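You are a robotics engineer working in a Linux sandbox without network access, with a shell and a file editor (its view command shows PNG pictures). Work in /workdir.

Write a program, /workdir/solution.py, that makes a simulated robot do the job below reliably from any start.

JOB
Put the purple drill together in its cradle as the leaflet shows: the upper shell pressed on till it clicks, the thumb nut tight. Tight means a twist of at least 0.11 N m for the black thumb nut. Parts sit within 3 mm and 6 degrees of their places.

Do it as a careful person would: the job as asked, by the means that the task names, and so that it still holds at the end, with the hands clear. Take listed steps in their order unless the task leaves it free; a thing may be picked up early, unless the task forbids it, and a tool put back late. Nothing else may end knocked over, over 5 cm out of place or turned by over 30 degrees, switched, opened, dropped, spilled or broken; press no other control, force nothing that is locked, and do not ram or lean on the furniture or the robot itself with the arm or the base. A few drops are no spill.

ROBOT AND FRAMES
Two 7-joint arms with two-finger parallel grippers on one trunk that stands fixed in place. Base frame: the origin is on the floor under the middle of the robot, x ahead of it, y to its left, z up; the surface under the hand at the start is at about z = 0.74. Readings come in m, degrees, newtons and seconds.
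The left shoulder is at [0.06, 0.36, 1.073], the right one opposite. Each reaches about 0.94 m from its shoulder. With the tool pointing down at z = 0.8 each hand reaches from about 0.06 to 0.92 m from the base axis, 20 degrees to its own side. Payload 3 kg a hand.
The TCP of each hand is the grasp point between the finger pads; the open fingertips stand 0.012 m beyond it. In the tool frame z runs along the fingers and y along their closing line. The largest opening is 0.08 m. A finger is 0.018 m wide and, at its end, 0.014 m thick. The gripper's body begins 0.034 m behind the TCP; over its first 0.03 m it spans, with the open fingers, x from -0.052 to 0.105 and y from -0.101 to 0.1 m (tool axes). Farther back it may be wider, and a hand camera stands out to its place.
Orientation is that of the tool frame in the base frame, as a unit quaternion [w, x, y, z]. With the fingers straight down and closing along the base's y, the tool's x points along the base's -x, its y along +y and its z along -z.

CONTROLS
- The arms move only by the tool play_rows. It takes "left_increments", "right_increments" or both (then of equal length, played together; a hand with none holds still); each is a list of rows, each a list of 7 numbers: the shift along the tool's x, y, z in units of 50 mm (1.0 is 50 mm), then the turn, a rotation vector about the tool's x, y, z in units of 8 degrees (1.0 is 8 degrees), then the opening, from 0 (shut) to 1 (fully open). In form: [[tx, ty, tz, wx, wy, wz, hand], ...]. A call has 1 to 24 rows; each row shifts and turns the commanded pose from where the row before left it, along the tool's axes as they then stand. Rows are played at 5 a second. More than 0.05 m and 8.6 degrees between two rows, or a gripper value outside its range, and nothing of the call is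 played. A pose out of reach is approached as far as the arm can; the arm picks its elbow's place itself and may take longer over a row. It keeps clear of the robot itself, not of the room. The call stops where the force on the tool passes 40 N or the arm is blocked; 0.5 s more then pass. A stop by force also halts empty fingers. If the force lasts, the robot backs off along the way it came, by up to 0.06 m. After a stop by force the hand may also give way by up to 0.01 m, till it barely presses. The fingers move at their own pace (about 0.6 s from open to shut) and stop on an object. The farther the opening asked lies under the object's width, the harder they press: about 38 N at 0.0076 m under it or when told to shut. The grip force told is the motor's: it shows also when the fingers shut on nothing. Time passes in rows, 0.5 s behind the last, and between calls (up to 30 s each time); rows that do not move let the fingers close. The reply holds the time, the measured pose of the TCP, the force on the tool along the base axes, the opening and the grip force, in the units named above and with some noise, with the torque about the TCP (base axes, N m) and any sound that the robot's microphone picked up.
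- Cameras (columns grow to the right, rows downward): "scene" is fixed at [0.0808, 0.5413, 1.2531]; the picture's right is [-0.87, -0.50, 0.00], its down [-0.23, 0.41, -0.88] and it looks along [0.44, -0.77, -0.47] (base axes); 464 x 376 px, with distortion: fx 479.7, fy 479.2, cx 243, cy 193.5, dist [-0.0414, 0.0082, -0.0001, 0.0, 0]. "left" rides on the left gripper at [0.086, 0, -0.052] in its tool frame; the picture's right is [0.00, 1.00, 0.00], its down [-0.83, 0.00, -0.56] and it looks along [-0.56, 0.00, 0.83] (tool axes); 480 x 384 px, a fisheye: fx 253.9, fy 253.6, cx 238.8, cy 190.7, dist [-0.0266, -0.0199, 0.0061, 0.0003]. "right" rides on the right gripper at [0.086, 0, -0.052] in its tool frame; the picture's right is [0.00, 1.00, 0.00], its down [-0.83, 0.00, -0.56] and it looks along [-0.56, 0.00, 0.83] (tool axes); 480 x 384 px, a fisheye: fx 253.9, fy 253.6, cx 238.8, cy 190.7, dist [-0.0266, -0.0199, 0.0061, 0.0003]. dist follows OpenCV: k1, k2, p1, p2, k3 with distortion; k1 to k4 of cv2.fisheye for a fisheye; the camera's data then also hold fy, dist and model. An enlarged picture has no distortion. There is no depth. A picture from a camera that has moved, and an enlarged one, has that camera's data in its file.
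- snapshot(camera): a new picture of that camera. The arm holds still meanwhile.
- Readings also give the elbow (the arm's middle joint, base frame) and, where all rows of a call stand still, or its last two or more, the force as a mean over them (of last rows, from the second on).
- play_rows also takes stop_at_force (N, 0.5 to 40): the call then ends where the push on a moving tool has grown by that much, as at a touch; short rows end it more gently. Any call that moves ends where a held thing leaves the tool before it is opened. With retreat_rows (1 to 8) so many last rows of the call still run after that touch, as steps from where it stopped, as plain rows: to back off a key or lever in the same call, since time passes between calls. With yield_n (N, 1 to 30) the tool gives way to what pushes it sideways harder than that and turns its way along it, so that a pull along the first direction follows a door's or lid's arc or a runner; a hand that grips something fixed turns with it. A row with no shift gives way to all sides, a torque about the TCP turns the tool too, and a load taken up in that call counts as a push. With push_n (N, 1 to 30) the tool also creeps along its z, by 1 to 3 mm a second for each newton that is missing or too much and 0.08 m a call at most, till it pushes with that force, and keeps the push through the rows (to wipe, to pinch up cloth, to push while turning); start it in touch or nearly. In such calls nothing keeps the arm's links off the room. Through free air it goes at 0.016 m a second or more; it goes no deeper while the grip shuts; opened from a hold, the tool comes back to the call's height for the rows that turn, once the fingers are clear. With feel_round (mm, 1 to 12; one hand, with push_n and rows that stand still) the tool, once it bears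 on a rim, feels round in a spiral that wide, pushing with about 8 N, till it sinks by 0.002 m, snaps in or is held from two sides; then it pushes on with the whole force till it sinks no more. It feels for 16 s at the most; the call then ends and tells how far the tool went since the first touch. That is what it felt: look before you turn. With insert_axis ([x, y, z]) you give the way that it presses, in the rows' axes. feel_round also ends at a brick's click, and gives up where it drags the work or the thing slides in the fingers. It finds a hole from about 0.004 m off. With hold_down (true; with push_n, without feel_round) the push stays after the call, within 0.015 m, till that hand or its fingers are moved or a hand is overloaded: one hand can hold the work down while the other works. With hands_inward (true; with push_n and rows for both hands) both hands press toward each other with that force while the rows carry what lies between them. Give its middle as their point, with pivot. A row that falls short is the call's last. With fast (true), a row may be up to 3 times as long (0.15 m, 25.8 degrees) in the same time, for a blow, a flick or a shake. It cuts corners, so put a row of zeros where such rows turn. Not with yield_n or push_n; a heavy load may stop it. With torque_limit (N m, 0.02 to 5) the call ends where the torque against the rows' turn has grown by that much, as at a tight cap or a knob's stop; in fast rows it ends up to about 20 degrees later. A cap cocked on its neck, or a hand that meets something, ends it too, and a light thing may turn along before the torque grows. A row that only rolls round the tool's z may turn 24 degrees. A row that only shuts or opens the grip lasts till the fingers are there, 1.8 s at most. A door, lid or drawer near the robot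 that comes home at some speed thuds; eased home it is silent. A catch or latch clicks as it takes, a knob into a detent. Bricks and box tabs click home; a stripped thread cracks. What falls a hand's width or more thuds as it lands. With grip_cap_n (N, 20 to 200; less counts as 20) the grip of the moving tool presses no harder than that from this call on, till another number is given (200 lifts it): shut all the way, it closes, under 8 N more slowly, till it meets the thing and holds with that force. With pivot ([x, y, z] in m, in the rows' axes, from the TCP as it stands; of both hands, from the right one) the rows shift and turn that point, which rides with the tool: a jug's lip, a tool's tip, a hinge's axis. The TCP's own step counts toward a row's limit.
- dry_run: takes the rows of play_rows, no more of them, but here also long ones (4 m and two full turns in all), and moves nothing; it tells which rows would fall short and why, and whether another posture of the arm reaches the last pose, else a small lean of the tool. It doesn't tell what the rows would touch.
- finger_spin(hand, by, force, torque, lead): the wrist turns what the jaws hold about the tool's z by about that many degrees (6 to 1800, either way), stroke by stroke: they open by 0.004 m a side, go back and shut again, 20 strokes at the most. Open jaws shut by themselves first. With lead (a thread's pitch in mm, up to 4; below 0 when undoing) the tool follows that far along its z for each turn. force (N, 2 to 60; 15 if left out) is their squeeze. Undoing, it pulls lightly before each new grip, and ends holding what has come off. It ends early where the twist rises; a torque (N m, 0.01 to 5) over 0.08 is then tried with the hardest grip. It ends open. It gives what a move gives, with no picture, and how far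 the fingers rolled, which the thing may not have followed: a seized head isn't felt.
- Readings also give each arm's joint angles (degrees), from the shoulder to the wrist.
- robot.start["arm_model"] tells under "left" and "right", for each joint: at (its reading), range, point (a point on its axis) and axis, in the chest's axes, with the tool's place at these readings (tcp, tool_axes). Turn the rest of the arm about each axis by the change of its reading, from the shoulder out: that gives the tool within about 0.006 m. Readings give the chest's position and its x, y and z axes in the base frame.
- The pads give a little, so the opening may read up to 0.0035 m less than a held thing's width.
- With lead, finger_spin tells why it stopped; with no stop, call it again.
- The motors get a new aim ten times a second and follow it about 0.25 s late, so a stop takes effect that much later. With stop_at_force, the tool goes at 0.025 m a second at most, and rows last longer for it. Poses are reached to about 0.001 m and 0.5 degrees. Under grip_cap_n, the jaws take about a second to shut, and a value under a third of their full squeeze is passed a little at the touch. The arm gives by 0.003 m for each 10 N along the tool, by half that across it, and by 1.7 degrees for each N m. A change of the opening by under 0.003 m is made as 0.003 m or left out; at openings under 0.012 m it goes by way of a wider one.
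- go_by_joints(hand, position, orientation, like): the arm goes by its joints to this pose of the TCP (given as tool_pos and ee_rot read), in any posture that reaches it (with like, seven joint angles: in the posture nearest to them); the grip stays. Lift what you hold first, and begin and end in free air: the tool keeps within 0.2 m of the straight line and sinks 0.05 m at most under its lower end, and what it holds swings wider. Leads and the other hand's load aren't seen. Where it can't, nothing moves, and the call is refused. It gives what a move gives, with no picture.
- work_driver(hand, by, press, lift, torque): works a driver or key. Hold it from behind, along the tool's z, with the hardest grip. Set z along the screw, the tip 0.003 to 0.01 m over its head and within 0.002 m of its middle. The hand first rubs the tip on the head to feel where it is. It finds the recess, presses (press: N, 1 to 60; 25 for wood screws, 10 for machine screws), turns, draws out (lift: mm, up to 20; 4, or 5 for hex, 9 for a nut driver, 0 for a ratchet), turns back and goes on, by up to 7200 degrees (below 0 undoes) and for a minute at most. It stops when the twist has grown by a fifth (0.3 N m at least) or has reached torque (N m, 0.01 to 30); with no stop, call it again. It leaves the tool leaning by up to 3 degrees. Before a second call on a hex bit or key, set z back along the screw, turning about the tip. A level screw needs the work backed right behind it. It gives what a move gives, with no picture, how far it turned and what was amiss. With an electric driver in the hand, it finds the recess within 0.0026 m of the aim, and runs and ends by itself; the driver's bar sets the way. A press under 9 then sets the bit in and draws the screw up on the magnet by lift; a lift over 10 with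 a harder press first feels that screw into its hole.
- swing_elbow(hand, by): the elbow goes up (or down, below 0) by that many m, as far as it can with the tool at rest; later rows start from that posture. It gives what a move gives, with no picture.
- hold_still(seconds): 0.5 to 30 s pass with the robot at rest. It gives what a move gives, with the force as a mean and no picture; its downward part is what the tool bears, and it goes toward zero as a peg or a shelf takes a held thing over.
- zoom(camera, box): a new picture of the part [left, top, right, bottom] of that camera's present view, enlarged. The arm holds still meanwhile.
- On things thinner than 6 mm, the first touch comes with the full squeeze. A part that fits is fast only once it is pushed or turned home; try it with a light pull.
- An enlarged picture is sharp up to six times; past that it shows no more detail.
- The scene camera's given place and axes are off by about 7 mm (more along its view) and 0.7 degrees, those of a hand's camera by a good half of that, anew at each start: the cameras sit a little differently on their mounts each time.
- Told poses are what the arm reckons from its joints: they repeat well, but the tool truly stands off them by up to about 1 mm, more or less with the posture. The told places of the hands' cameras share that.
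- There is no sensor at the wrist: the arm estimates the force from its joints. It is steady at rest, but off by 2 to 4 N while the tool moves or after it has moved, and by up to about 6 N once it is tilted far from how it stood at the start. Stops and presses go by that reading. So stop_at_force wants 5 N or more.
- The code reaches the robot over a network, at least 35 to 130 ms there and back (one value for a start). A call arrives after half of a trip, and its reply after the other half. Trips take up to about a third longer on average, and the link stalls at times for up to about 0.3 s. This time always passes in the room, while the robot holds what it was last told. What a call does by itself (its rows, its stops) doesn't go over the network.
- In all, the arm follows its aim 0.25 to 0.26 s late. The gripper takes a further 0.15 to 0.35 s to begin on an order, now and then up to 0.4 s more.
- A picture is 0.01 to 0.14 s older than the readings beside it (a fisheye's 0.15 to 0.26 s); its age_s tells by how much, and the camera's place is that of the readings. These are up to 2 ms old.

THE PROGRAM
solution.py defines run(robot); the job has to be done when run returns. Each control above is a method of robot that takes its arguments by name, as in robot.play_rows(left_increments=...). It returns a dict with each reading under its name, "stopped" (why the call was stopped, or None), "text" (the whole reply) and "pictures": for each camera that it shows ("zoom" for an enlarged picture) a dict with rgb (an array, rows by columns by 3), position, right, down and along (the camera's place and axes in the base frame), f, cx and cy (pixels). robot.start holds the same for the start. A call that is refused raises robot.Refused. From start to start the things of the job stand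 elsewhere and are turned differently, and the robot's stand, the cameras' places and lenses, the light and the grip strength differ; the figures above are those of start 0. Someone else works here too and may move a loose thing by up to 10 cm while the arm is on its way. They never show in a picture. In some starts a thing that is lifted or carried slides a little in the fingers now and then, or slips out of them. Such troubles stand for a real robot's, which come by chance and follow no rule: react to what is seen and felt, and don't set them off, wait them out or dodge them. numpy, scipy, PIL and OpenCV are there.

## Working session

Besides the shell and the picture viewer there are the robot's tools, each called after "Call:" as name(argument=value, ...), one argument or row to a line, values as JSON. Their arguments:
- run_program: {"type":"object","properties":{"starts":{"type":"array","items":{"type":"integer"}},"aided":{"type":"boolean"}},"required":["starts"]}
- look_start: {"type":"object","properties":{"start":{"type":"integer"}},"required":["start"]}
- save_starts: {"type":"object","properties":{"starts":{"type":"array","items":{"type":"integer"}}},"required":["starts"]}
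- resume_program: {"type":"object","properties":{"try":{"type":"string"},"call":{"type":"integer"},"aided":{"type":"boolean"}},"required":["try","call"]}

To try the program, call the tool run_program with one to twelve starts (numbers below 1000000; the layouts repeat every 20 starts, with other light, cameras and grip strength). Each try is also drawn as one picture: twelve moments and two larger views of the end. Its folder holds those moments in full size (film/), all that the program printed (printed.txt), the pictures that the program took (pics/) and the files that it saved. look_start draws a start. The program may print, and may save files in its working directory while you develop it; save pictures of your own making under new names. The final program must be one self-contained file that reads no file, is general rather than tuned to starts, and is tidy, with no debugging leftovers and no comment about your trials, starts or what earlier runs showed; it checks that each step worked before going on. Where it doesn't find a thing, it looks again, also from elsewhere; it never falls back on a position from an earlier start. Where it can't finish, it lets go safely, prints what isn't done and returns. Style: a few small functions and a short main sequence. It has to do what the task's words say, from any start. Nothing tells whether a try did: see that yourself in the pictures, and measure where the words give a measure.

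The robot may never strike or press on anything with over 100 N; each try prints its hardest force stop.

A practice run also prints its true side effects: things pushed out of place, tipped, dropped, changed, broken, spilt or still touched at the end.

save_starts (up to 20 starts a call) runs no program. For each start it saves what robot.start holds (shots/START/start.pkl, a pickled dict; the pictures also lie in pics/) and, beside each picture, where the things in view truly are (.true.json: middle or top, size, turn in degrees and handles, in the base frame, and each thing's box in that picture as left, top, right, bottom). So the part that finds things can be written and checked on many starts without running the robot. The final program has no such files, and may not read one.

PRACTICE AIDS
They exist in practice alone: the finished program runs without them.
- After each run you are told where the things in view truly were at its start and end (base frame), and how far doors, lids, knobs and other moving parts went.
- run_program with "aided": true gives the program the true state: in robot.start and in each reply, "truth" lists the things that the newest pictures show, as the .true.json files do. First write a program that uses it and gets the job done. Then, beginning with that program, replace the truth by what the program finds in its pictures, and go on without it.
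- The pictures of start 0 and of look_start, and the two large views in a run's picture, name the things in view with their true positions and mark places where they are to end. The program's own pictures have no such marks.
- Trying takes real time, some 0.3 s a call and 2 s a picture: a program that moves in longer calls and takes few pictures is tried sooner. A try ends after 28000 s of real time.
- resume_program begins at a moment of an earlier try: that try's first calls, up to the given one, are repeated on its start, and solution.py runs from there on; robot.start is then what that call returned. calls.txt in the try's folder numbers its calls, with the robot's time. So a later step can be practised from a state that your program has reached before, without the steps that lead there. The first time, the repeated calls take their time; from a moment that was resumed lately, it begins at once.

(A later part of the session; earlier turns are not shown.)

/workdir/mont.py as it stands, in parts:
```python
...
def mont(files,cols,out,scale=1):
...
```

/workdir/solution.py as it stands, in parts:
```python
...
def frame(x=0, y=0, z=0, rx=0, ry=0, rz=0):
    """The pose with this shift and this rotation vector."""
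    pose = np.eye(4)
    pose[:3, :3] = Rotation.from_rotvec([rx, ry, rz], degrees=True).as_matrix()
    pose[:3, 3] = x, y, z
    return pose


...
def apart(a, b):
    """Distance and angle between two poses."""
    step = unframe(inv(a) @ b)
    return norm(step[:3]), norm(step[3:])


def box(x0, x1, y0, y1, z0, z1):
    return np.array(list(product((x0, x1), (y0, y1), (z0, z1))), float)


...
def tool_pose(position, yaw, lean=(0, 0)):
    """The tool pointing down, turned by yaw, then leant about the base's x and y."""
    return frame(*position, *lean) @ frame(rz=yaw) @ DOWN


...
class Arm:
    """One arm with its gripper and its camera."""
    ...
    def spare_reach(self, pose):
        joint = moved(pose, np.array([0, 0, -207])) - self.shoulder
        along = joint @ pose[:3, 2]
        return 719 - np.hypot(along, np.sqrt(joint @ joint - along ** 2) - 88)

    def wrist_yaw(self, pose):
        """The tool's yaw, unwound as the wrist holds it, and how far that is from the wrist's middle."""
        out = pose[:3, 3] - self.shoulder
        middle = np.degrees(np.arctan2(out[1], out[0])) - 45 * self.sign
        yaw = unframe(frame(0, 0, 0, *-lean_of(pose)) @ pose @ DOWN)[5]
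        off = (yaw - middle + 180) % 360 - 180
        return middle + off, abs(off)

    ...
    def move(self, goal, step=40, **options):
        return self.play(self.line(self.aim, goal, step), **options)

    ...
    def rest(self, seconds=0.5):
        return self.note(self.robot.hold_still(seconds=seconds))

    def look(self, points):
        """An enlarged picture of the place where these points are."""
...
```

```bash
cd /workdir && ls -la . src runs && cat src/a_geometry.py src/b_models.py
```

```text
.:
total 96
drwxr-xr-x  8 agent agent  4096 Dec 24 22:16 .
drwxr-xr-x 22 root  root   4096 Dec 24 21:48 ..
-rw-r--r--  1 agent agent  3032 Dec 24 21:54 base.py
-rw-r--r--  1 agent agent   500 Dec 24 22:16 ex1.py
-rw-r--r--  1 agent agent  1943 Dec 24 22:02 m1.py
-rw-r--r--  1 agent agent  1155 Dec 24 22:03 m2.py
-rw-r--r--  1 agent agent  2769 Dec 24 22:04 m3.py
-rw-r--r--  1 agent agent   775 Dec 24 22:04 m4.py
-rw-r--r--  1 agent agent   801 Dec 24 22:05 m5.py
-rw-r--r--  1 agent agent   831 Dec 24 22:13 m6.py
-rw-r--r--  1 agent agent   610 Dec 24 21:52 mont.py
-rw-r--r--  1 agent agent  6739 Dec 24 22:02 off.py
drwxr-xr-x  2 agent agent  4096 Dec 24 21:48 pics
drwxr-xr-x  8 agent agent  4096 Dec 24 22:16 runs
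drwxr-xr-x 22 agent agent  4096 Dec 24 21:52 shots
-rw-r--r--  1 agent agent 17151 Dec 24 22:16 solution.py
drwxr-xr-x  2 agent agent  4096 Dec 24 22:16 src
drwxr-xr-x  3 agent agent  4096 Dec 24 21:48 start0
drwxr-xr-x  2 agent agent  4096 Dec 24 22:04 tmp

runs:
total 32
drwxr-xr-x 8 agent agent 4096 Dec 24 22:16 .
drwxr-xr-x 8 agent agent 4096 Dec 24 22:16 ..
drwxr-xr-x 4 agent agent 4096 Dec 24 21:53 002_start0
drwxr-xr-x 4 agent agent 4096 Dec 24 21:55 003_start0
drwxr-xr-x 4 agent agent 4096 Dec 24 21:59 004_start2
drwxr-xr-x 4 agent agent 4096 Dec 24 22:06 005_start2
drwxr-xr-x 4 agent agent 4096 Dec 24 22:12 006_start3
drwxr-xr-x 4 agent agent 4096 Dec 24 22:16 007_start0

src:
total 36
drwxr-xr-x 2 agent agent 4096 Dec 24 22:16 .
drwxr-xr-x 8 agent agent 4096 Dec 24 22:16 ..
-rw-r--r-- 1 agent agent 5943 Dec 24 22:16 a_geometry.py
-rw-r--r-- 1 agent agent 4836 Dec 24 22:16 b_models.py
-rw-r--r-- 1 agent agent  282 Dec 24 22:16 c_vision.py
-rw-r--r-- 1 agent agent 5590 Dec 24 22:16 d_arm.py
"""Put the purple drill together in its cradle.

Lengths are in mm and angles in degrees. A pose is a 4 x 4 matrix in the base frame.
Every part has a small 3-D model. It is found by its colours, measured by fitting the
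model's edges to enlarged hand-camera pictures, and measured again in the fingers.
"""
from dataclasses import dataclass, field
from itertools import product

import cv2
import numpy as np
from numpy.linalg import inv, norm
from scipy.spatial import ConvexHull
from scipy.spatial.transform import Rotation


class Trouble(Exception):
    """A step did not work out."""


# ---------------------------------------------------------------- geometry

def frame(x=0, y=0, z=0, rx=0, ry=0, rz=0):
    """The pose with this shift and this rotation vector."""
    pose = np.eye(4)
    pose[:3, :3] = Rotation.from_rotvec([rx, ry, rz], degrees=True).as_matrix()
    pose[:3, 3] = x, y, z
    return pose


def unframe(pose):
    return np.r_[pose[:3, 3], Rotation.from_matrix(pose[:3, :3]).as_rotvec(degrees=True)]


def moved(pose, points):
    return points @ pose[:3, :3].T + pose[:3, 3]


def raised(pose, height):
    return frame(z=height) @ pose


def apart(a, b):
    """Distance and angle between two poses."""
    step = unframe(inv(a) @ b)
    return norm(step[:3]), norm(step[3:])


def box(x0, x1, y0, y1, z0, z1):
    return np.array(list(product((x0, x1), (y0, y1), (z0, z1))), float)


def block(x0, x1, y0, y1, z0, z1, trim=0.2):
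    """A box whose rounded edges make it look a little smaller."""
    return box(x0 + trim, x1 - trim, y0 + trim, y1 - trim, z0 + trim, z1 - trim)


def ring(x, y, z, radius, start=0, end=360):
    a = np.radians(np.linspace(start, end, round((end - start) / 9) + 1))
    return np.c_[x + radius * np.cos(a), y + radius * np.sin(a), np.full(len(a), z)]


def rod(x0, x1, radius, end_radius=None):
    """A cylinder or cone along x."""
    return np.vstack([ring(0, 0, x0, radius), ring(0, 0, x1, end_radius or radius)])[:, [2, 0, 1]]


def post(x, y, radius, z0, z1):
    return np.vstack([ring(x, y, z0, radius), ring(x, y, z1, radius)])


def prism(corners, z0, z1):
    return np.array([(x, y, z) for x, y in corners for z in (z0, z1)], float)


def slab(x0, x1, y0, y1, z0, z1, radius):
    """A box with round upright corners."""
    return np.vstack([post(x, y, radius, z0, z1)
                      for x in (x0 + radius, x1 - radius) for y in (y0 + radius, y1 - radius)])


def line(z, *corners):
    return np.array([(x, y, z) for x, y in corners], float)


def rectangle(x0, x1, y0, y1, z):
    return line(z, (x0, y0), (x1, y0), (x1, y1), (x0, y1), (x0, y0))


def faces(solid):
    """The planes of a convex solid, as outward normal and offset."""
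    return np.unique(ConvexHull(solid).equations.round(5), axis=0)


def skin(solid, step=4):
    """Points all over the surface of a convex solid."""
    points = []
    for a, b, c in solid[ConvexHull(solid).simplices]:
        n = int(max(norm(a - b), norm(b - c), norm(c - a)) / step) + 1
        i, j = np.triu_indices(n + 1)
        points.append(a + np.outer(j / n, b - a) + np.outer(i / n, c - b))
    points = np.vstack(points)
    return points[np.unique(np.round(points / (0.7 * step)), axis=0, return_index=True)[1]]


def hidden(points, eye, solids):
    """Which points lie behind one of these solids (given by their faces), seen from eye."""
    covered = np.zeros(len(points), bool)
    for planes in solids:
        here = points @ planes[:, :3].T + planes[:, 3] + 0.05
        there = planes[:, :3] @ eye + planes[:, 3] + 0.05
        cut = here / (here - there + 1e-12)
        enter = np.where((here > 0) & (there < 0), cut, 0).max(1)
        leave = np.where((here < 0) & (there > 0), cut, 1).min(1)
        covered |= (enter < leave) & ~((here > 0) & (there > 0)).any(1)
    return covered


def hull_edges(solid):
    """Each edge of a convex solid with the normals of the two faces that meet there."""
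    hull = ConvexHull(solid)
    normals = hull.equations[:, :3]
    for face, k in product(range(len(normals)), range(3)):
        other = hull.neighbors[face, k]
        if other > face and normals[face] @ normals[other] < 0.9999:
            yield *solid[np.delete(hull.simplices[face], k)], normals[face], normals[other]


class Shape:
    """Coloured convex solids. Those in `crisp` show their edges, and so do the lines in `marks`."""

    def __init__(self, crisp=(), soft=(), marks=()):
        self.solids = [*soft, *crisp]
        self.faces = [faces(solid) for _, solid in self.solids]
        self.corners = np.vstack([solid for _, solid in self.solids])
        self.skin = np.vstack([skin(solid) for _, solid in self.solids])
        up = np.array([0, 0, 1.])
        edges = [(*edge, edge[2] @ edge[3] < 0.9) for _, solid in crisp for edge in hull_edges(solid)]
        edges += [(a, b, up, up, True) for mark in marks for a, b in zip(mark, mark[1:])]
        samples = []
        for a, b, one, other, sharp in edges:
            length = norm(b - a)
            margin, n = (1 / length if length > 6 else 0), max(1, int(length / 1.2))
            samples += [(a + (b - a) * (margin + (1 - 2 * margin) * (i + 0.5) / n), (b - a) / length,
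                         one, other, sharp) for i in range(n)]
        self.points, self.tangents, self.one, self.other, self.sharp = map(np.array, zip(*samples))

    def edges_from(self, eye):
        """The edge points that can be seen from eye, and their directions."""
        one, other = (((eye - self.points) * normal).sum(1) > 0 for normal in (self.one, self.other))
        shown = np.flatnonzero((one != other) | (one & self.sharp))
        shown = shown[~hidden(self.points[shown], eye, self.faces)]
        return self.points[shown], self.tangents[shown]

    def faces_at(self, pose):
        return [planes @ inv(pose) for planes in self.faces]

    def bottom(self, pose):
        return moved(pose, self.corners)[:, 2].min()


# ---------------------------------------------------------------- the drill
# The lower shell's frame lies in its top face, x toward the chuck and y toward the head.

SHELL_HEIGHT = 38
STUD = (-46, -78.5)
HEAD = slab(-69, 69, 40.5, 98.5, 0, 1, 6)[:, :2]
FOOT = slab(-62, 47, -98.5, -58.5, 0, 1, 6)[:, :2]
NECK = [(-30, 41), (20, 41), (20, 3), (9, -11), (-30, 18)]
HANDLE = [(-30, 18), (10, -5), (2.5, -59), (-44, -59)]

LOWER_SHELL = Shape(
    crisp=[('grey', post(*STUD, 2.45, 0, 48.5))],
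    soft=[('wood', slab(-88.5, 88, 21, 118, -38, -9, 28)), ('wood', box(70, 112, 30, 109, -38, -9)),
          ('wood', slab(-81, 66.5, -118, -39, -38, -9, 24)),
          ('wood', prism([(-49, 22), (39, 22), (39, -5), (25, -40), (-59, -40)], -38, -9)),
          *[('purple', prism(outline, -9, 0)) for outline in (HEAD, FOOT, NECK, HANDLE)]],
    marks=[line(0, (4.6, 63), (4.6, 50.9), (-60.6, 50.9), (-60.6, 88.1), (4.6, 88.1), (4.6, 76)),
           line(0, (7.9, 63), (7.9, 46.9), (61.6, 46.9), (61.6, 57)),
           line(0, (7.9, 76), (7.9, 92.1), (61.6, 92.1), (61.6, 82)),
           rectangle(-11.6, 13.6, 34.4, 44.6, 0), rectangle(-29.6, -6.4, -53.1, -11.9, 0),
           line(0, (9.6, 31.1), (-19.6, 31.1), (-19.6, -2.1), (9.6, -2.1), (9.6, 6)),
           line(0, (-26, -92.1), (-31.6, -92.1), (-31.6, -70.9), (7.6, -70.9), (7.6, -92.1), (2, -92.1)),
           line(0, (39.6, -68.9), (22.4, -68.9), (22.4, -88.1), (39.6, -88.1)),
           line(0, (-54, 98.5), (62, 98.5)), line(0, (-69, 56), (-69, 84)),
           line(0, (69, 46), (69, 57)), line(0, (69, 82), (69, 92)),
           line(0, (30, 40.5), (62, 40.5)), line(0, (-54, 40.5), (-38, 40.5)),
           line(0, (12, -58.5), (40, -58.5)), line(0, (-62, -92), (-62, -65)),
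           line(0, (-54, -98.5), (-27, -98.5)), line(0, (3, -98.5), (40, -98.5)),
           line(0, (47, -72), (47, -64)), line(0, (47, -93), (47, -85))])

GEARBOX = Shape(crisp=[
    ('grey', block(-68.5, -62.3, -22, -5, -22, 22)), ('grey', block(-68.5, -62.3, 5, 22, -22, 22)),
    ('grey', block(-62.8, -56.5, -22, 22, -22, 22)), ('grey', rod(-56.7, -16.4, 22)),
    ('grey', rod(-30.4, -26.3, 22.2)), ('grey', rod(-16.4, -6.4, 11)), ('black', rod(-6.4, 15.6, 21.5)),
    ('black', rod(19.5, 51.5, 19)), ('grey', rod(51.5, 68.5, 18.9, 11.3))])

MOTOR = Shape(crisp=[
    ('black', rod(-35.6, -31.6, 16.3)), ('grey', rod(-31.6, 24, 18)), ('grey', rod(-15, 11.1, 18.15)),
    ('black', block(23.8, 28, -18, 18, -18, 18)), ('yellow', rod(27.8, 35.1, 3.9))],
    marks=[rectangle(-28, -20.9, -4, 4, 18.1)])

TRIGGER = Shape(crisp=[('black', block(-14, 14, -16, 16, -12, 12)), ('red', block(13.6, 39, -8.2, 13.1, -6.6, 6.2))],
                soft=[('grey', box(-10, 10, -11, 11, 11.8, 11.9))], marks=[rectangle(-10, 10, -11, 11, 12)])

SLIDER = Shape(crisp=[('red', block(-7, 7, -4.6, 4.6, -27, 27)), ('red', block(-12, 12, -4.6, 4.6, -5, 5))])
SLIDER_STAND = Shape(crisp=[('wood', slab(-25, 25, -20, 20, -29, -5, 4))])

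BOARD = Shape(crisp=[('green', block(-10.8, 10.8, -20, 20, -11, 3)),
                     *[('grey', box(-9.9, 9.9, 4.5 * k - 1, 4.5 * k + 1, 2.8, 11)) for k in range(-4, 5)]])

LIGHT = Shape(crisp=[('grey', block(-8.1, 8.1, -9.1, 9.1, -9.8, 9.6)), ('yellow', block(7.6, 18, -5.1, 5.1, -4.6, 4.2))])

CONTACTS = Shape(crisp=[('blue', block(-19, 19, -10.1, 10.1, -11, 10.7)),
                        *[('yellow', box(x - 0.8, x + 0.8, -24.9, -9.8, -5.3, 4.7)) for x in (-10, 10)]])

UPPER_SHELL = Shape(
    crisp=[('purple', post(-27, -78.5, 2.4, 20.2, 28))],
    soft=[('purple', np.vstack([prism(outline, 0, top - 8), prism(0.86 * (outline - np.mean(outline, 0))
                                                                  + np.mean(outline, 0), top - 1, top)]))
          for outline, top in ((HEAD, 26), (FOOT, 20), (np.array(NECK), 20), (np.array(HANDLE), 20))],
    marks=[rectangle(0, 50, 64.6, 78.6, 26.15), ring(*STUD, 20.3, 3.17),
           np.array([(-6.6, 34.5, 22.7), (8.6, 34.5, 22.7), (8.6, 44.7, 25.8), (-6.6, 44.7, 25.8), (-6.6, 34.5, 22.7)]),
           np.vstack([ring(-8.5, -4.5, 20.2, 8.55, -16, 164), ring(-20.5, -46.5, 20.2, 8.55, 164, 344),
                      ring(-8.5, -4.5, 20.2, 8.55, -16, -7)[:1]]),
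           *[rectangle(x - 49, x - 46.6, y - 4, y + 4, 26.15) for x in range(0, 25, 6) for y in (61.5, 77.5)]])

HOLDER = Shape(crisp=[('orange', slab(-32, 32, -9, 9, -5.9, 5.9, 5))],
               marks=[ring(-23, 0, 5.9, 3.2), ring(-4, 0, 5.9, 3.2), line(5.9, (20, -2.3), (4, -2.3), (4, 2.3), (20, 2.3))])

NUT = Shape(crisp=[('black', post(0, 0, 11.05, -3.5, 8.8)), ('black', post(0, 0, 5.5, -9, -3.5))],
            marks=[ring(0, 0, 8.8, 3.65)])

LEAFLET = Shape(crisp=[('grey', np.array([(x + t, y, z) for x, z in ((0, 0), (137, 263))
                                          for y in (-210, 210) for t in (0, 3)], float))])
```

```bash
cd /workdir && cat src/c_vision.py src/d_arm.py ex1.py off.py mont.py
```

```text
def camera_pose(picture):
    axes = np.array([picture[key] for key in ('right', 'down', 'along')]).T
    return frame(*1000 * np.array(picture['position']), *Rotation.from_matrix(axes).as_rotvec(degrees=True))
class View:
    def __init__(self, arm, picture): self.picture=picture

# ---------------------------------------------------------------- arms

DOWN = frame(ry=180)


def tool_pose(position, yaw, lean=(0, 0)):
    """The tool pointing down, turned by yaw, then leant about the base's x and y."""
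    return frame(*position, *lean) @ frame(rz=yaw) @ DOWN


def lean_of(pose):
    axis = np.cross([0, 0, -1], pose[:3, 2])[:2]
    return axis / (norm(axis) + 1e-12) * np.degrees(np.arccos(np.clip(-pose[2, 2], -1, 1)))


def hand_boxes(opening):
    """The hand as boxes in the tool frame: x0, x1, y0, y1, z0, z1."""
    finger = np.array([(-9, 9, 0, 14.5, -8, 12), (-10, 10, 8, 21, -13, -5), (-11, 11, 8, 27, -34, -13)])
    finger = finger + np.array([0, 0, 1, 1, 0, 0]) * opening / 2
    body = [(-24, 24, -104, 104, -64, -34), (-33, 33, -104, 104, -100, -52), (-53, -29, -18, 18, -72, -38),
            (66, 106, -17, 17, -75, -34), (25, 80, -8, 8, -100, -55), (-75, 75, -105, 105, -140, -100),
            (-60, 60, -60, 60, -300, -140)]
    return np.vstack([finger, finger[:, [0, 1, 3, 2, 4, 5]] * [1, 1, -1, -1, 1, 1], body])


class Arm:
    """One arm with its gripper and its camera."""

    def __init__(self, robot, side):
        self.robot, self.side = robot, side
        self.sign = 1 if side == 'left' else -1
        start = robot.start
        self.shoulder = 1000 * np.add(start['chest position'], start['arm_model'][side]['point'][0])
        self.note(start)
        self.aim, self.grip = self.pose, 80
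        self.lens = start['pictures'][side]
        self.mounts = [inv(self.pose) @ camera_pose(self.lens)]
        self.camera_error = np.eye(4)
        self.shell = None

    def note(self, reply):
        w, x, y, z = reply[self.side + '_ee_rot']
        self.pose = frame(*1000 * np.array(reply[self.side + '_tool_pos']),
                          *Rotation.from_quat([x, y, z, w]).as_rotvec(degrees=True))
        self.opening = 1000 * reply[self.side + '_opening']
        self.reply = reply
        return reply

    @property
    def mount(self):
        """Where the robot says that the camera sits on the tool."""
        return frame(*np.median([unframe(mount) for mount in self.mounts], axis=0))

    def spare_reach(self, pose):
        joint = moved(pose, np.array([0, 0, -207])) - self.shoulder
        along = joint @ pose[:3, 2]
        return 719 - np.hypot(along, np.sqrt(joint @ joint - along ** 2) - 88)

    def wrist_yaw(self, pose):
        """The tool's yaw, unwound as the wrist holds it, and how far that is from the wrist's middle."""
        out = pose[:3, 3] - self.shoulder
        middle = np.degrees(np.arctan2(out[1], out[0])) - 45 * self.sign
        yaw = unframe(frame(0, 0, 0, *-lean_of(pose)) @ pose @ DOWN)[5]
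        off = (yaw - middle + 180) % 360 - 180
        return middle + off, abs(off)

    def reaches(self, pose):
        return self.spare_reach(pose) > 10 and self.wrist_yaw(pose)[1] < 157

    def drawn_in(self, pose, spare=25):
        """The pose, brought nearer to the shoulder if it is too far out."""
        while self.spare_reach(pose) < spare:
            way = (self.shoulder - pose[:3, 3])[:2]
            pose = frame(*5 * way / norm(way)) @ pose
        return pose

    def line(self, start, goal, step):
        """Evenly spaced poses from start to goal that keep the wrist within its range."""
        a, b = (np.r_[pose[:3, 3], self.wrist_yaw(pose)[0], lean_of(pose)] for pose in (start, goal))
        n = int(max(norm(b[:3] - a[:3]) / step, (abs(b[3] - a[3]) + norm(b[4:] - a[4:])) / 7.5)) + 1
        return [tool_pose(v[:3], v[3], v[4:]) for v in np.linspace(a, b, n + 1)[1:]]

    def play(self, poses, **options):
        """Lead the tool through the poses. Returns why it was stopped, or None."""
        rows = []
        for pose in poses:
            rows.append([*map(float, unframe(inv(self.aim) @ pose) / [50, 50, 50, 8, 8, 8]), self.grip / 80])
            self.aim = pose
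        for i in range(0, len(rows), 24):
            reply = self.note(self.robot.play_rows(**{self.side + '_increments': rows[i:i + 24]}, **options))
            if reply['stopped']:
                self.aim = self.pose
                return reply['stopped']
        slack = unframe(inv(self.aim) @ self.pose)
        self.aim = self.aim @ frame(*0.3 * slack)
        return None

    def move(self, goal, step=40, **options):
        return self.play(self.line(self.aim, goal, step), **options)

        self.grip = float(np.clip(opening, 0, 80))
        self.play([self.aim])

    def rest(self, seconds=0.5):
        return self.note(self.robot.hold_still(seconds=seconds))

    def look(self, points):
        """An enlarged picture of the place where these points are."""
        lens, (height, width) = self.lens, self.lens['rgb'].shape[:2]
        seen = moved(inv(self.pose @ self.mount @ self.camera_error), points)
        side = norm(seen[:, :2], axis=1, keepdims=True) + 1e-9
        angle = np.minimum(np.arctan2(side, seen[:, 2:]), 1)
        angle *= np.polyval([*lens['dist'][::-1], 1], angle ** 2)
        pixels = seen[:, :2] / side * angle * lens['f'] + [lens['cx'], lens['cy']]
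        middle = np.clip((pixels.min(0) + pixels.max(0)) / 2, 30, [width - 30, height - 30])
        half = np.maximum(np.ptp(pixels, axis=0) / 2 + 8, 30)
        corners = np.clip([middle - half, middle + half], 0, [width, height])
        picture = self.robot.zoom(camera=self.side, box=[int(v) for v in corners.ravel()])['pictures']['zoom']
        self.mounts.append(inv(self.pose) @ camera_pose(picture))
        return View(self, picture)

import pickle
def run(robot):
    L=Arm(robot,'left'); R=Arm(robot,'right'); out=[]
    for A,spots in ((L,[(770,300),(470,300)]),(R,[(470,-220),(470,-500),(770,-500),(770,-220),(770,50),(470,50)])):
        for x,y in spots:
            A.move(tool_pose((x-65,y,1050),0)); A.rest()
            v=A.look(box(x-195,x+195,y-195,y+195,740,740)); out.append((A.side,v.picture,(x,y)))
        if A is L: A.move(tool_pose((350,480,1080),0))
    pickle.dump((out,robot.start['truth']),open('log.pkl','wb'))
import pickle,cv2,numpy as np
from scipy.spatial.transform import Rotation as Rot
from mont import mont
def T6(v):
    M=np.eye(4); M[:3,:3]=Rot.from_rotvec(v[3:6]).as_matrix(); M[:3,3]=v[:3]; return M
def pose(x,y,z,yaw): return T6([x,y,z,0,0,np.radians(yaw)])
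def camT(pic):
    M=np.eye(4); R=np.array([pic['right'],pic['down'],pic['along']]).T
    M[:3,:3]=Rot.from_matrix(R).as_matrix(); M[:3,3]=pic['position']; return M
def ap(M,P): return P@M[:3,:3].T+M[:3,3]
def proj(pic,q): return q[...,:2]/q[...,2:]*pic['f']+[pic['cx'],pic['cy']]
def ortho(pic,Tc,To,xr,yr,z,s,grid=10):
    xs=np.arange(xr[0],xr[1],1/s); ys=np.arange(yr[1],yr[0],-1/s)
    X,Y=np.meshgrid(xs,ys); P=np.dstack([X,Y,X*0+z])/1000
    uv=proj(pic,ap(np.linalg.inv(Tc)@To,P)).astype(np.float32)
    im=cv2.remap(pic['rgb'][:,:,::-1].copy(),uv[...,0],uv[...,1],cv2.INTER_CUBIC)
    if grid: im=gridon(im,xr,yr,s,grid)
    return im
def gridon(im,xr,yr,s,grid):
    o=im.copy()
    for x in range(int(np.ceil(xr[0]/grid)*grid),int(xr[1]),grid):
        u=int(round((x-xr[0])*s)); cv2.line(o,(u,0),(u,im.shape[0]),(255,255,0),1); cv2.putText(im,str(x),(u+2,12),0,.4,(0,255,255),1)
    for y in range(int(np.ceil(yr[0]/grid)*grid),int(yr[1]),grid):
        v=int(round((yr[1]-y)*s)); cv2.line(o,(0,v),(im.shape[1],v),(255,255,0),1); cv2.putText(im,str(y),(2,v-2),0,.4,(0,255,255),1)
    return cv2.addWeighted(o,.25,im,.75,0)

from scipy.spatial import ConvexHull
from scipy.optimize import least_squares
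from scipy.ndimage import map_coordinates
def box(x0,x1,y0,y1,z0,z1): return np.array([[x,y,z] for x in (x0,x1) for y in (y0,y1) for z in (z0,z1)],float)
def rodx(x0,x1,r0,r1,z,n=32):
    a=np.arange(n)*2*np.pi/n
    return np.vstack([np.c_[a*0+x,r*np.cos(a),z+r*np.sin(a)] for x,r in ((x0,r0),(x1,r1))])
def circ(x,y,z,r,n=32):
    a=np.arange(n)*2*np.pi/n; return np.c_[x+r*np.cos(a),y+r*np.sin(a),a*0+z]
def rodz(x,y,r,z0,z1,n=32): return np.vstack([circ(x,y,z0,r,n),circ(x,y,z1,r,n)])
def rect(x0,x1,y0,y1,z): return np.array([[x0,y0,z],[x1,y0,z],[x1,y1,z],[x0,y1,z],[x0,y0,z]],float)
def loop(P): return np.vstack([P,P[:1]])
def topo(solids,lines):
    E=[];N=[];planes=[];o=0
    for s in solids:
        h=ConvexHull(s); planes.append(h.equations)
        for f,(sim,nb) in enumerate(zip(h.simplices,h.neighbors)):
            for k in range(3):
                if nb[k]>f and h.equations[f,:3]@h.equations[nb[k],:3]<.9999:
                    E.append((o+sim[(k+1)%3],o+sim[(k+2)%3])); N.append((h.equations[f,:3],h.equations[nb[k],:3]))
        o+=len(s)
    for l in lines:
        for i in range(len(l)-1): E.append((o+i,o+i+1)); N.append(((0,0,1),(0,0,1.001)))
        o+=len(l)
    return np.array(E),np.array(N,float),planes
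def samples(solids,lines,eye,ds=1.5):
    V=np.vstack(solids+lines); E,N,planes=topo(solids,lines)
    d=eye-V[E[:,0]]; f=np.einsum('nkj,nj->nk',N,d)>0; c=(N[:,0]*N[:,1]).sum(1)
    keep=(f[:,0]!=f[:,1])|(f.all(1)&((c<.9)|(c>1.0005)))
    I=[];T=[]
    for e in E[keep]:
        l=np.linalg.norm(V[e[0]]-V[e[1]]); n=max(1,int(l/ds)); m=1.2/l if l>6 else 0
        for t in (np.arange(n)+.5)/n: I.append(e); T.append(m+t*(1-2*m))
    I=np.array(I);T=np.array(T)[:,None]; P=V[I[:,0]]*(1-T)+V[I[:,1]]*T
    ok=np.ones(len(P),bool)
    for q in planes:
        a=P@q[:,:3].T+q[:,3]+.05; b=eye@q[:,:3].T+q[:,3]+.05
        with np.errstate(all='ignore'): t=a/(a-b)
        lo=np.where((a>0)&(b<0),t,0).max(1); hi=np.where((a<0)&(b>0),t,1).min(1)
        ok&=~((lo<hi)&~((a>0)&(b>0)).any(1))
    return I[ok],T[ok]
def measure(img,uv,nrm,sig):
    R=int(np.ceil(3*sig))+2; s=np.arange(-R,R+.01,.5); tan=nrm[:,::-1]*[1,-1]
    pr=0
    for k in (-1.5,0,1.5):
        g=(uv[:,None]+s[None,:,None]*nrm[:,None]+k*tan[:,None]).astype(np.float32)
        pr=pr+cv2.remap(img,g[...,0],g[...,1],cv2.INTER_LINEAR,borderMode=cv2.BORDER_REPLICATE)/3
    G=np.linalg.norm(pr[:,3:]-pr[:,:-3],axis=2); sm=(s[3:]+s[:-3])/2
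    pk=(G[:,1:-1]>=G[:,2:])&(G[:,1:-1]>G[:,:-2])
    sc=np.where(pk,G[:,1:-1]**2/(G[:,1:-1]**2+20**2)*np.exp(-.5*(sm[1:-1]/sig)**2),0)
    j=sc.argmax(1); i=np.arange(len(j)); a,b,c=G[i,j],G[i,j+1],G[i,j+2]
    off=sm[j+1]+.25*(a-c)/np.minimum(a-2*b+c,-1e-6)
    return np.clip(off,-R,R),sc[i,j]
def ba(pics,model,par,fixed,To,he,free_he=False,sigs=(10,8,6,4,3,2,1.5,1.2,1.2),obj_sd=(3e-3,3e-3,1e-3,.002,.002,.03),img_sd=(4e-4,6e-4),out=None,par_sd=1.5):
    names=[k for k in par if k not in fixed]; n=len(names); m=len(pics)
    x=np.zeros(12+6*m+n); imgs=[cv2.GaussianBlur(p['rgb'].astype(np.float32),(0,0),.7) for p in pics]
    sd=np.r_[obj_sd,([4e-3]*3+[8e-3]*3) if free_he else [1e-7]*6,np.tile([img_sd[0]]*3+[img_sd[1]]*3,m),[par_sd]*n]
    def mod(x):
        d=dict(par)
        for k,v in zip(names,x[12+6*m:]): d[k]=d[k]+v
        return d,model(type('P',(),d))
    def M(x,i): return np.linalg.inv(camT(pics[i])@T6(he+x[6:12])@T6(x[12+6*i:18+6*i]))@To@T6(x[:6])
    for sig in sigs:
        so,li=mod(x)[1]; V=np.vstack(so+li); D=[]
        for i,p in enumerate(pics):
            Mi=M(x,i); I,T=samples(so,li,np.linalg.inv(Mi)[:3,3]*1000)
            A,B=V[I[:,0]]/1000,V[I[:,1]]/1000; P=A*(1-T)+B*T; uv=proj(p,ap(Mi,P)); t=proj(p,ap(Mi,P+(B-A)*.01))-uv
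            nrm=t[:,::-1]*[1,-1]/np.linalg.norm(t,axis=1)[:,None]
            ok=(uv>5).all(1)&(uv<np.array(p['rgb'].shape[1::-1])-5).all(1)
            off,w=measure(imgs[i],uv[ok],nrm[ok],sig)
            D.append((I[ok],T[ok],uv[ok]+off[:,None]*nrm[ok],nrm[ok],np.sqrt(w),uv[ok],off))
        def res(x):
            so,li=mod(x)[1]; V=np.vstack(so+li)/1000
            return np.concatenate([((proj(pics[i],ap(M(x,i),V[I[:,0]]*(1-T)+V[I[:,1]]*T))-tg)*nr).sum(1)*w/1.5 for i,(I,T,tg,nr,w,_,_) in enumerate(D)]+[x/sd])
        for _ in range(2):
            r=res(x); J=np.array([(res(x+np.eye(len(x))[k]*sd[k]*1e-3)-r)*1e3 for k in range(len(x))]).T
            x=x-sd*np.linalg.lstsq(J,r,rcond=None)[0]
    d=mod(x)[0]
    print('par',{k:round(float(v),2) for k,v in d.items()})
    Tn=To@T6(x[:6]); print('pose',np.round(Tn[:3,3]*1000,2),np.round(Rot.from_matrix(Tn[:3,:3]).as_euler('xyz',degrees=True),2))
    if free_he: print('he',list(np.round(he+x[6:12],5)))
    print('img mm',np.round(x[12:12+6*m].reshape(m,6)[:,:3].std(0)*1000,2),'rms px',[round(float(np.sqrt((d_[4]**2*d_[6]**2).sum()/(d_[4]**2).sum())),2) for d_ in D])
    if out:
        ims=[]
        for p,d_ in zip(pics,D):
            im=p['rgb'][:,:,::-1].copy()
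            for u,w in zip(d_[5],d_[4]): cv2.circle(im,(int(round(u[0])),int(round(u[1]))),1,(0,255,0) if w>.5 else (0,0,255),-1)
            ims.append(im)
        mont(ims,min(len(ims),4 if len(ims)!=5 else 5),out,.8)
    return d,Tn,he+x[6:12],[camT(pics[i])@T6(he+x[6:12])@T6(x[12+6*i:18+6*i]) for i in range(m)]
import sys,cv2,numpy as np
def mont(files,cols,out,scale=1):
    ims=[cv2.imread(f) if isinstance(f,str) else f for f in files]
    h=max(i.shape[0] for i in ims);w=max(i.shape[1] for i in ims)
    rows=(len(ims)+cols-1)//cols
    M=np.zeros((rows*h,cols*w,3),np.uint8)
    for k,i in enumerate(ims):
        M[k//cols*h:k//cols*h+i.shape[0],k%cols*w:k%cols*w+i.shape[1]]=i
    if scale!=1: M=cv2.resize(M,None,fx=scale,fy=scale,interpolation=cv2.INTER_CUBIC if scale>1 else cv2.INTER_AREA)
    cv2.imwrite(out,M)
if __name__=='__main__':
    mont(sys.argv[4:],int(sys.argv[2]),sys.argv[1],float(sys.argv[3]))
```

```bash
cd /workdir && python3 -c "
import pickle,cv2,numpy as np
from mont import mont
out,truth=pickle.load(open('runs/007_start0/log.pkl','rb'))
mont([p['rgb'][:,:,::-1].copy() for s,p,xy in out],4,'tmp/a.png',1)
for s,p,xy in out: print(s,xy,p['rgb'].shape,p['f'],p['cx'],p['cy'],p['position'])
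for t in truth if isinstance(truth,list) else truth.items(): print(t)
"; cat runs/007_start0/calls.txt | head -40; ls runs/007_start0 runs/007_start0/pics
```

```text
left (770, 300) (480, 480, 3) 304.3 240.5 353.6 [0.6178 0.2997 1.1025]
left (470, 300) (480, 480, 3) 303.3 240.5 354.5 [0.3188 0.3    1.1021]
right (470, -220) (480, 480, 3) 301.8 239.3 354.1 [ 0.3191 -0.2199  1.1019]
right (470, -500) (480, 480, 3) 303.3 238.2 353.9 [ 0.3184 -0.5002  1.1018]
right (770, -500) (480, 480, 3) 301.8 239.3 353.4 [ 0.6188 -0.4998  1.1016]
right (770, -220) (480, 480, 3) 303.3 238.2 354.6 [ 0.6192 -0.2202  1.102 ]
right (770, 50) (480, 480, 3) 303.3 240.5 354.5 [0.6187 0.0503 1.1023]
right (470, 50) (480, 480, 3) 300.6 241.7 356.0 [0.319  0.0505 1.1012]
{'name': 'drill motor', 'centre': [0.779, -0.099, 0.758], 'size': [0.072, 0.036, 0.036], 'yaw': -78.0, 'tilt': 0, 'foot_top_z': [0.74, 0.776]}
{'name': 'drill gearbox', 'centre': [0.661, -0.386, 0.762], 'size': [0.137, 0.044, 0.044], 'yaw': -62.0, 'tilt': 0, 'foot_top_z': [0.74, 0.784]}
{'name': 'trigger switch', 'centre': [0.763, -0.22, 0.752], 'size': [0.056, 0.032, 0.024], 'yaw': 87.0, 'tilt': 0, 'foot_top_z': [0.74, 0.764]}
{'name': 'speed control board', 'centre': [0.425, -0.602, 0.751], 'size': [0.022, 0.04, 0.022], 'yaw': 86.0, 'tilt': 0, 'foot_top_z': [0.74, 0.762]}
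{'name': 'contact block', 'centre': [0.445, -0.104, 0.751], 'size': [0.038, 0.035, 0.022], 'yaw': 74.0, 'tilt': 0, 'foot_top_z': [0.74, 0.762]}
{'name': 'work light', 'centre': [0.526, -0.388, 0.75], 'size': [0.026, 0.018, 0.02], 'yaw': -23.0, 'tilt': 0, 'foot_top_z': [0.74, 0.76]}
{'name': 'direction slider', 'centre': [0.455, -0.269, 0.769], 'size': [0.024, 0.009, 0.054], 'yaw': -62.0, 'tilt': 0, 'foot_top_z': [0.742, 0.796]}
{'name': 'bit holder', 'centre': [0.714, -0.571, 0.746], 'size': [0.064, 0.018, 0.012], 'yaw': -68.0, 'tilt': 0, 'foot_top_z': [0.74, 0.752]}
{'name': 'upper drill shell', 'centre': [0.579, 0.066, 0.755], 'size': [0.138, 0.197, 0.029], 'yaw': 44.0, 'tilt': 0, 'foot_top_z': [0.74, 0.769]}
{'name': 'black thumb nut', 'centre': [0.473, -0.439, 0.749], 'size': [0.023, 0.022, 0.018], 'yaw': 154.0, 'tilt': 0, 'foot_top_z': [0.74, 0.758]}
{'name': 'slider stand', 'centre': [0.455, -0.269, 0.752], 'size': [0.05, 0.04, 0.024], 'yaw': -62.0, 'tilt': 0, 'foot_top_z': [0.74, 0.764]}
{'name': 'battery cell', 'centre': [0.538, 0.243, 0.766], 'size': [0.022, 0.022, 0.043], 'yaw': 90.0, 'tilt': 0, 'foot_top_z': [0.745, 0.788]}
{'name': 'battery cell', 'centre': [0.592, 0.243, 0.766], 'size': [0.022, 0.022, 0.043], 'yaw': 90.0, 'tilt': 0, 'foot_top_z': [0.745, 0.788]}
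{'name': 'lower drill shell', 'centre': [0.621, -0.153, 0.79], 'size': [0.138, 0.197, 0.075], 'yaw': -90.0, 'tilt': 0, 'foot_top_z': [0.752, 0.827]}
{'name': 'battery cell', 'centre': [0.538, 0.297, 0.766], 'size': [0.022, 0.022, 0.043], 'yaw': 90.0, 'tilt': 180, 'foot_top_z': [0.745, 0.788]}
{'name': 'cell stand', 'centre': [0.565, 0.27, 0.748], 'size': [0.1, 0.1, 0.017], 'yaw': -90.0, 'tilt': 0, 'foot_top_z': [0.74, 0.757]}
1 2.6 s play_rows
2 3.6 s hold_still
3 3.6 s zoom
4 5.8 s play_rows
5 6.9 s hold_still
6 6.9 s zoom
7 8.5 s play_rows
8 10.0 s play_rows
9 11.1 s hold_still
10 11.2 s zoom
11 13.2 s play_rows
12 14.2 s hold_still
13 14.2 s zoom
14 16.4 s play_rows
15 17.4 s hold_still
16 17.6 s zoom
17 19.8 s play_rows
18 20.8 s hold_still
19 20.9 s zoom
20 22.9 s play_rows
21 23.9 s hold_still
22 23.9 s zoom
23 26.1 s play_rows
24 27.2 s hold_still
25 27.2 s zoom
runs/007_start0:
calls.txt
film
film.png
log.pkl
pics
printed.txt
solution.py

runs/007_start0/pics:
000_left.json
000_left.png
000_right.json
000_right.png
000_scene.json
000_scene.png
003_zoom.json
003_zoom.png
007_zoom.json
007_zoom.png
012_zoom.json
012_zoom.png
015_zoom.json
015_zoom.png
019_zoom.json
019_zoom.png
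022_zoom.json
022_zoom.png
026_zoom.json
026_zoom.png
029_zoom.json
029_zoom.png
```

View /workdir/tmp/a.png

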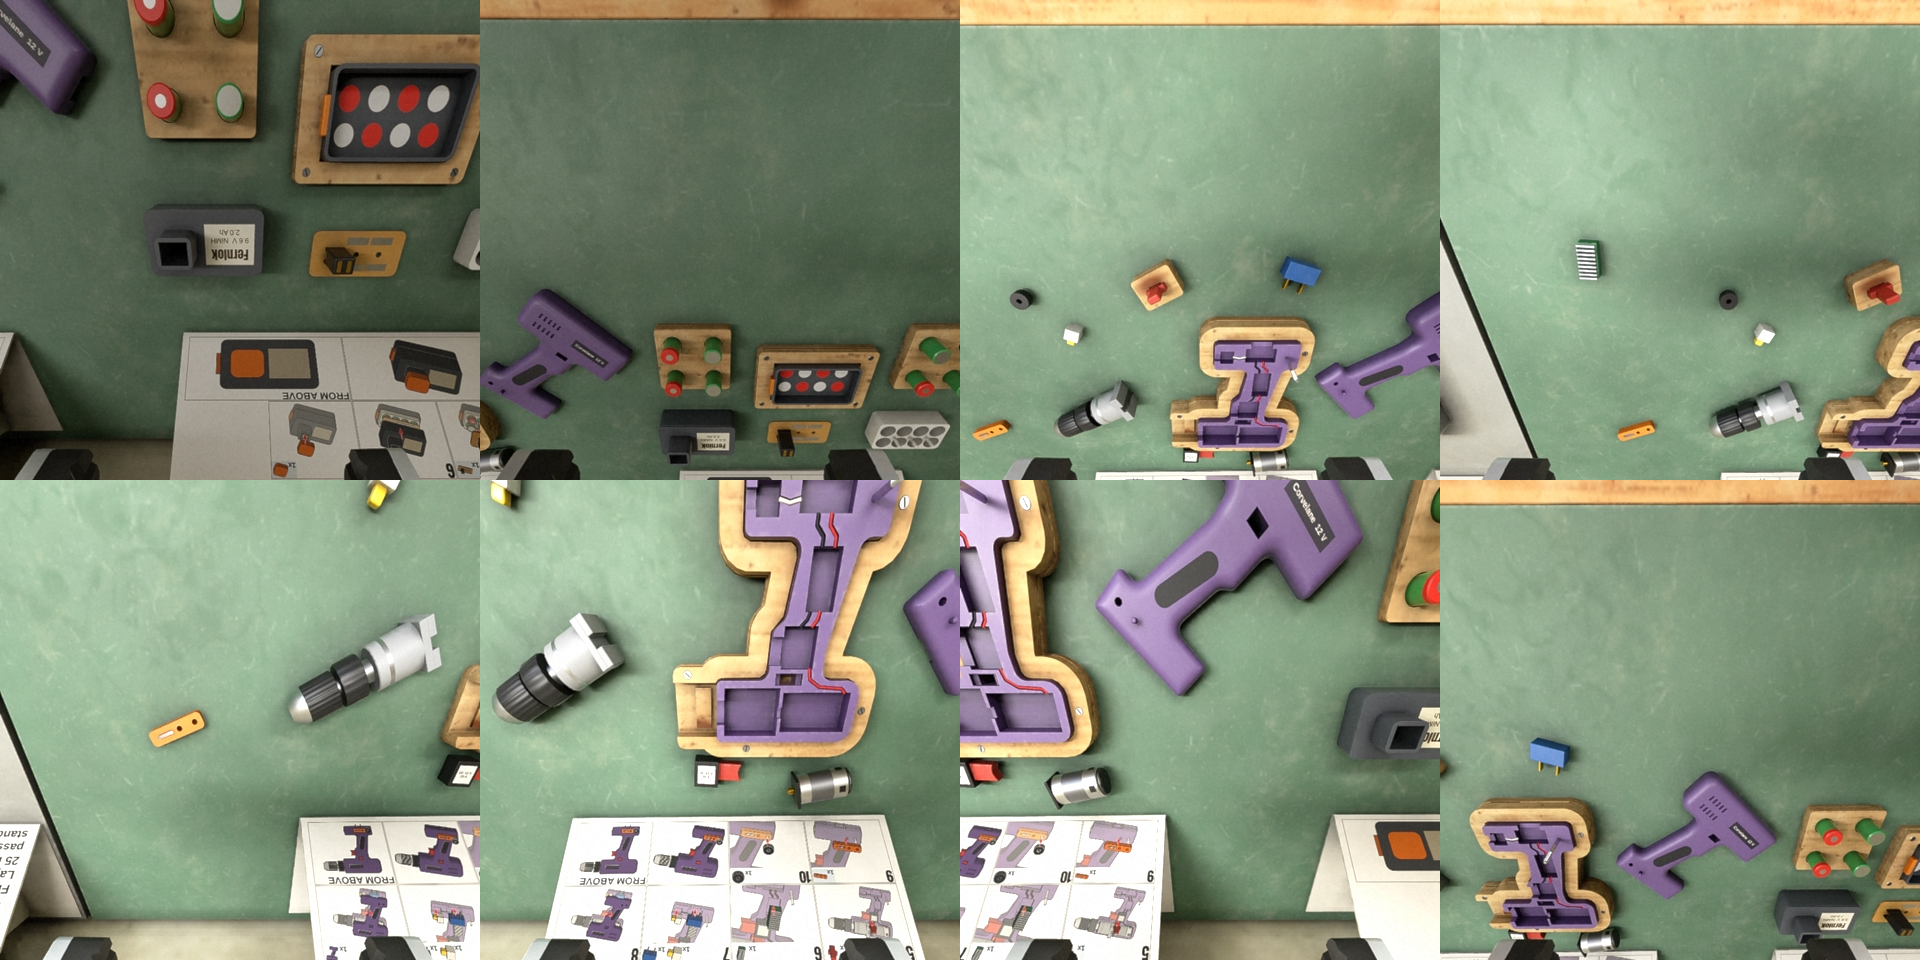

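```bash
cd /workdir && cat > ex1.py <<'EOF'
import pickle
def overhead(arm, x, y, height=400):
    out = np.array([x, y]) - arm.shoulder[:2]
    yaw = np.clip(np.degrees(np.arctan2(out[1], out[0])) * -arm.sign + 185, 0, 180) * -arm.sign
    return tool_pose((x, y, 740 + height), yaw) @ frame(ry=22) @ frame(-86, 0, 52)
def run(robot):
    L=Arm(robot,'left'); R=Arm(robot,'right'); out=[]
    for A,spots in ((L,[(470,330),(770,330)]),(R,[(470,-510),(770,-510),(770,-230),(470,-230),(470,50),(770,50)])):
        for x,y in spots:
            p=overhead(A,x,y)
            s=A.move(p); A.rest()
            print(A.side,x,y,s,np.round(apart(p,A.pose),1),A.spare_reach(p),A.wrist_yaw(p))
            v=A.look(box(x-200,x+200,y-200,y+200,740,740)); out.append((A.side,v.picture,(x,y)))
        if A is L: A.move(tool_pose((350,480,1080),-90))
    pickle.dump(out,open('log.pkl','wb'))
EOF
cat src/a_*.py src/b_*.py src/c_*.py src/d_*.py ex1.py > solution.py
```

```text
(no output)
```

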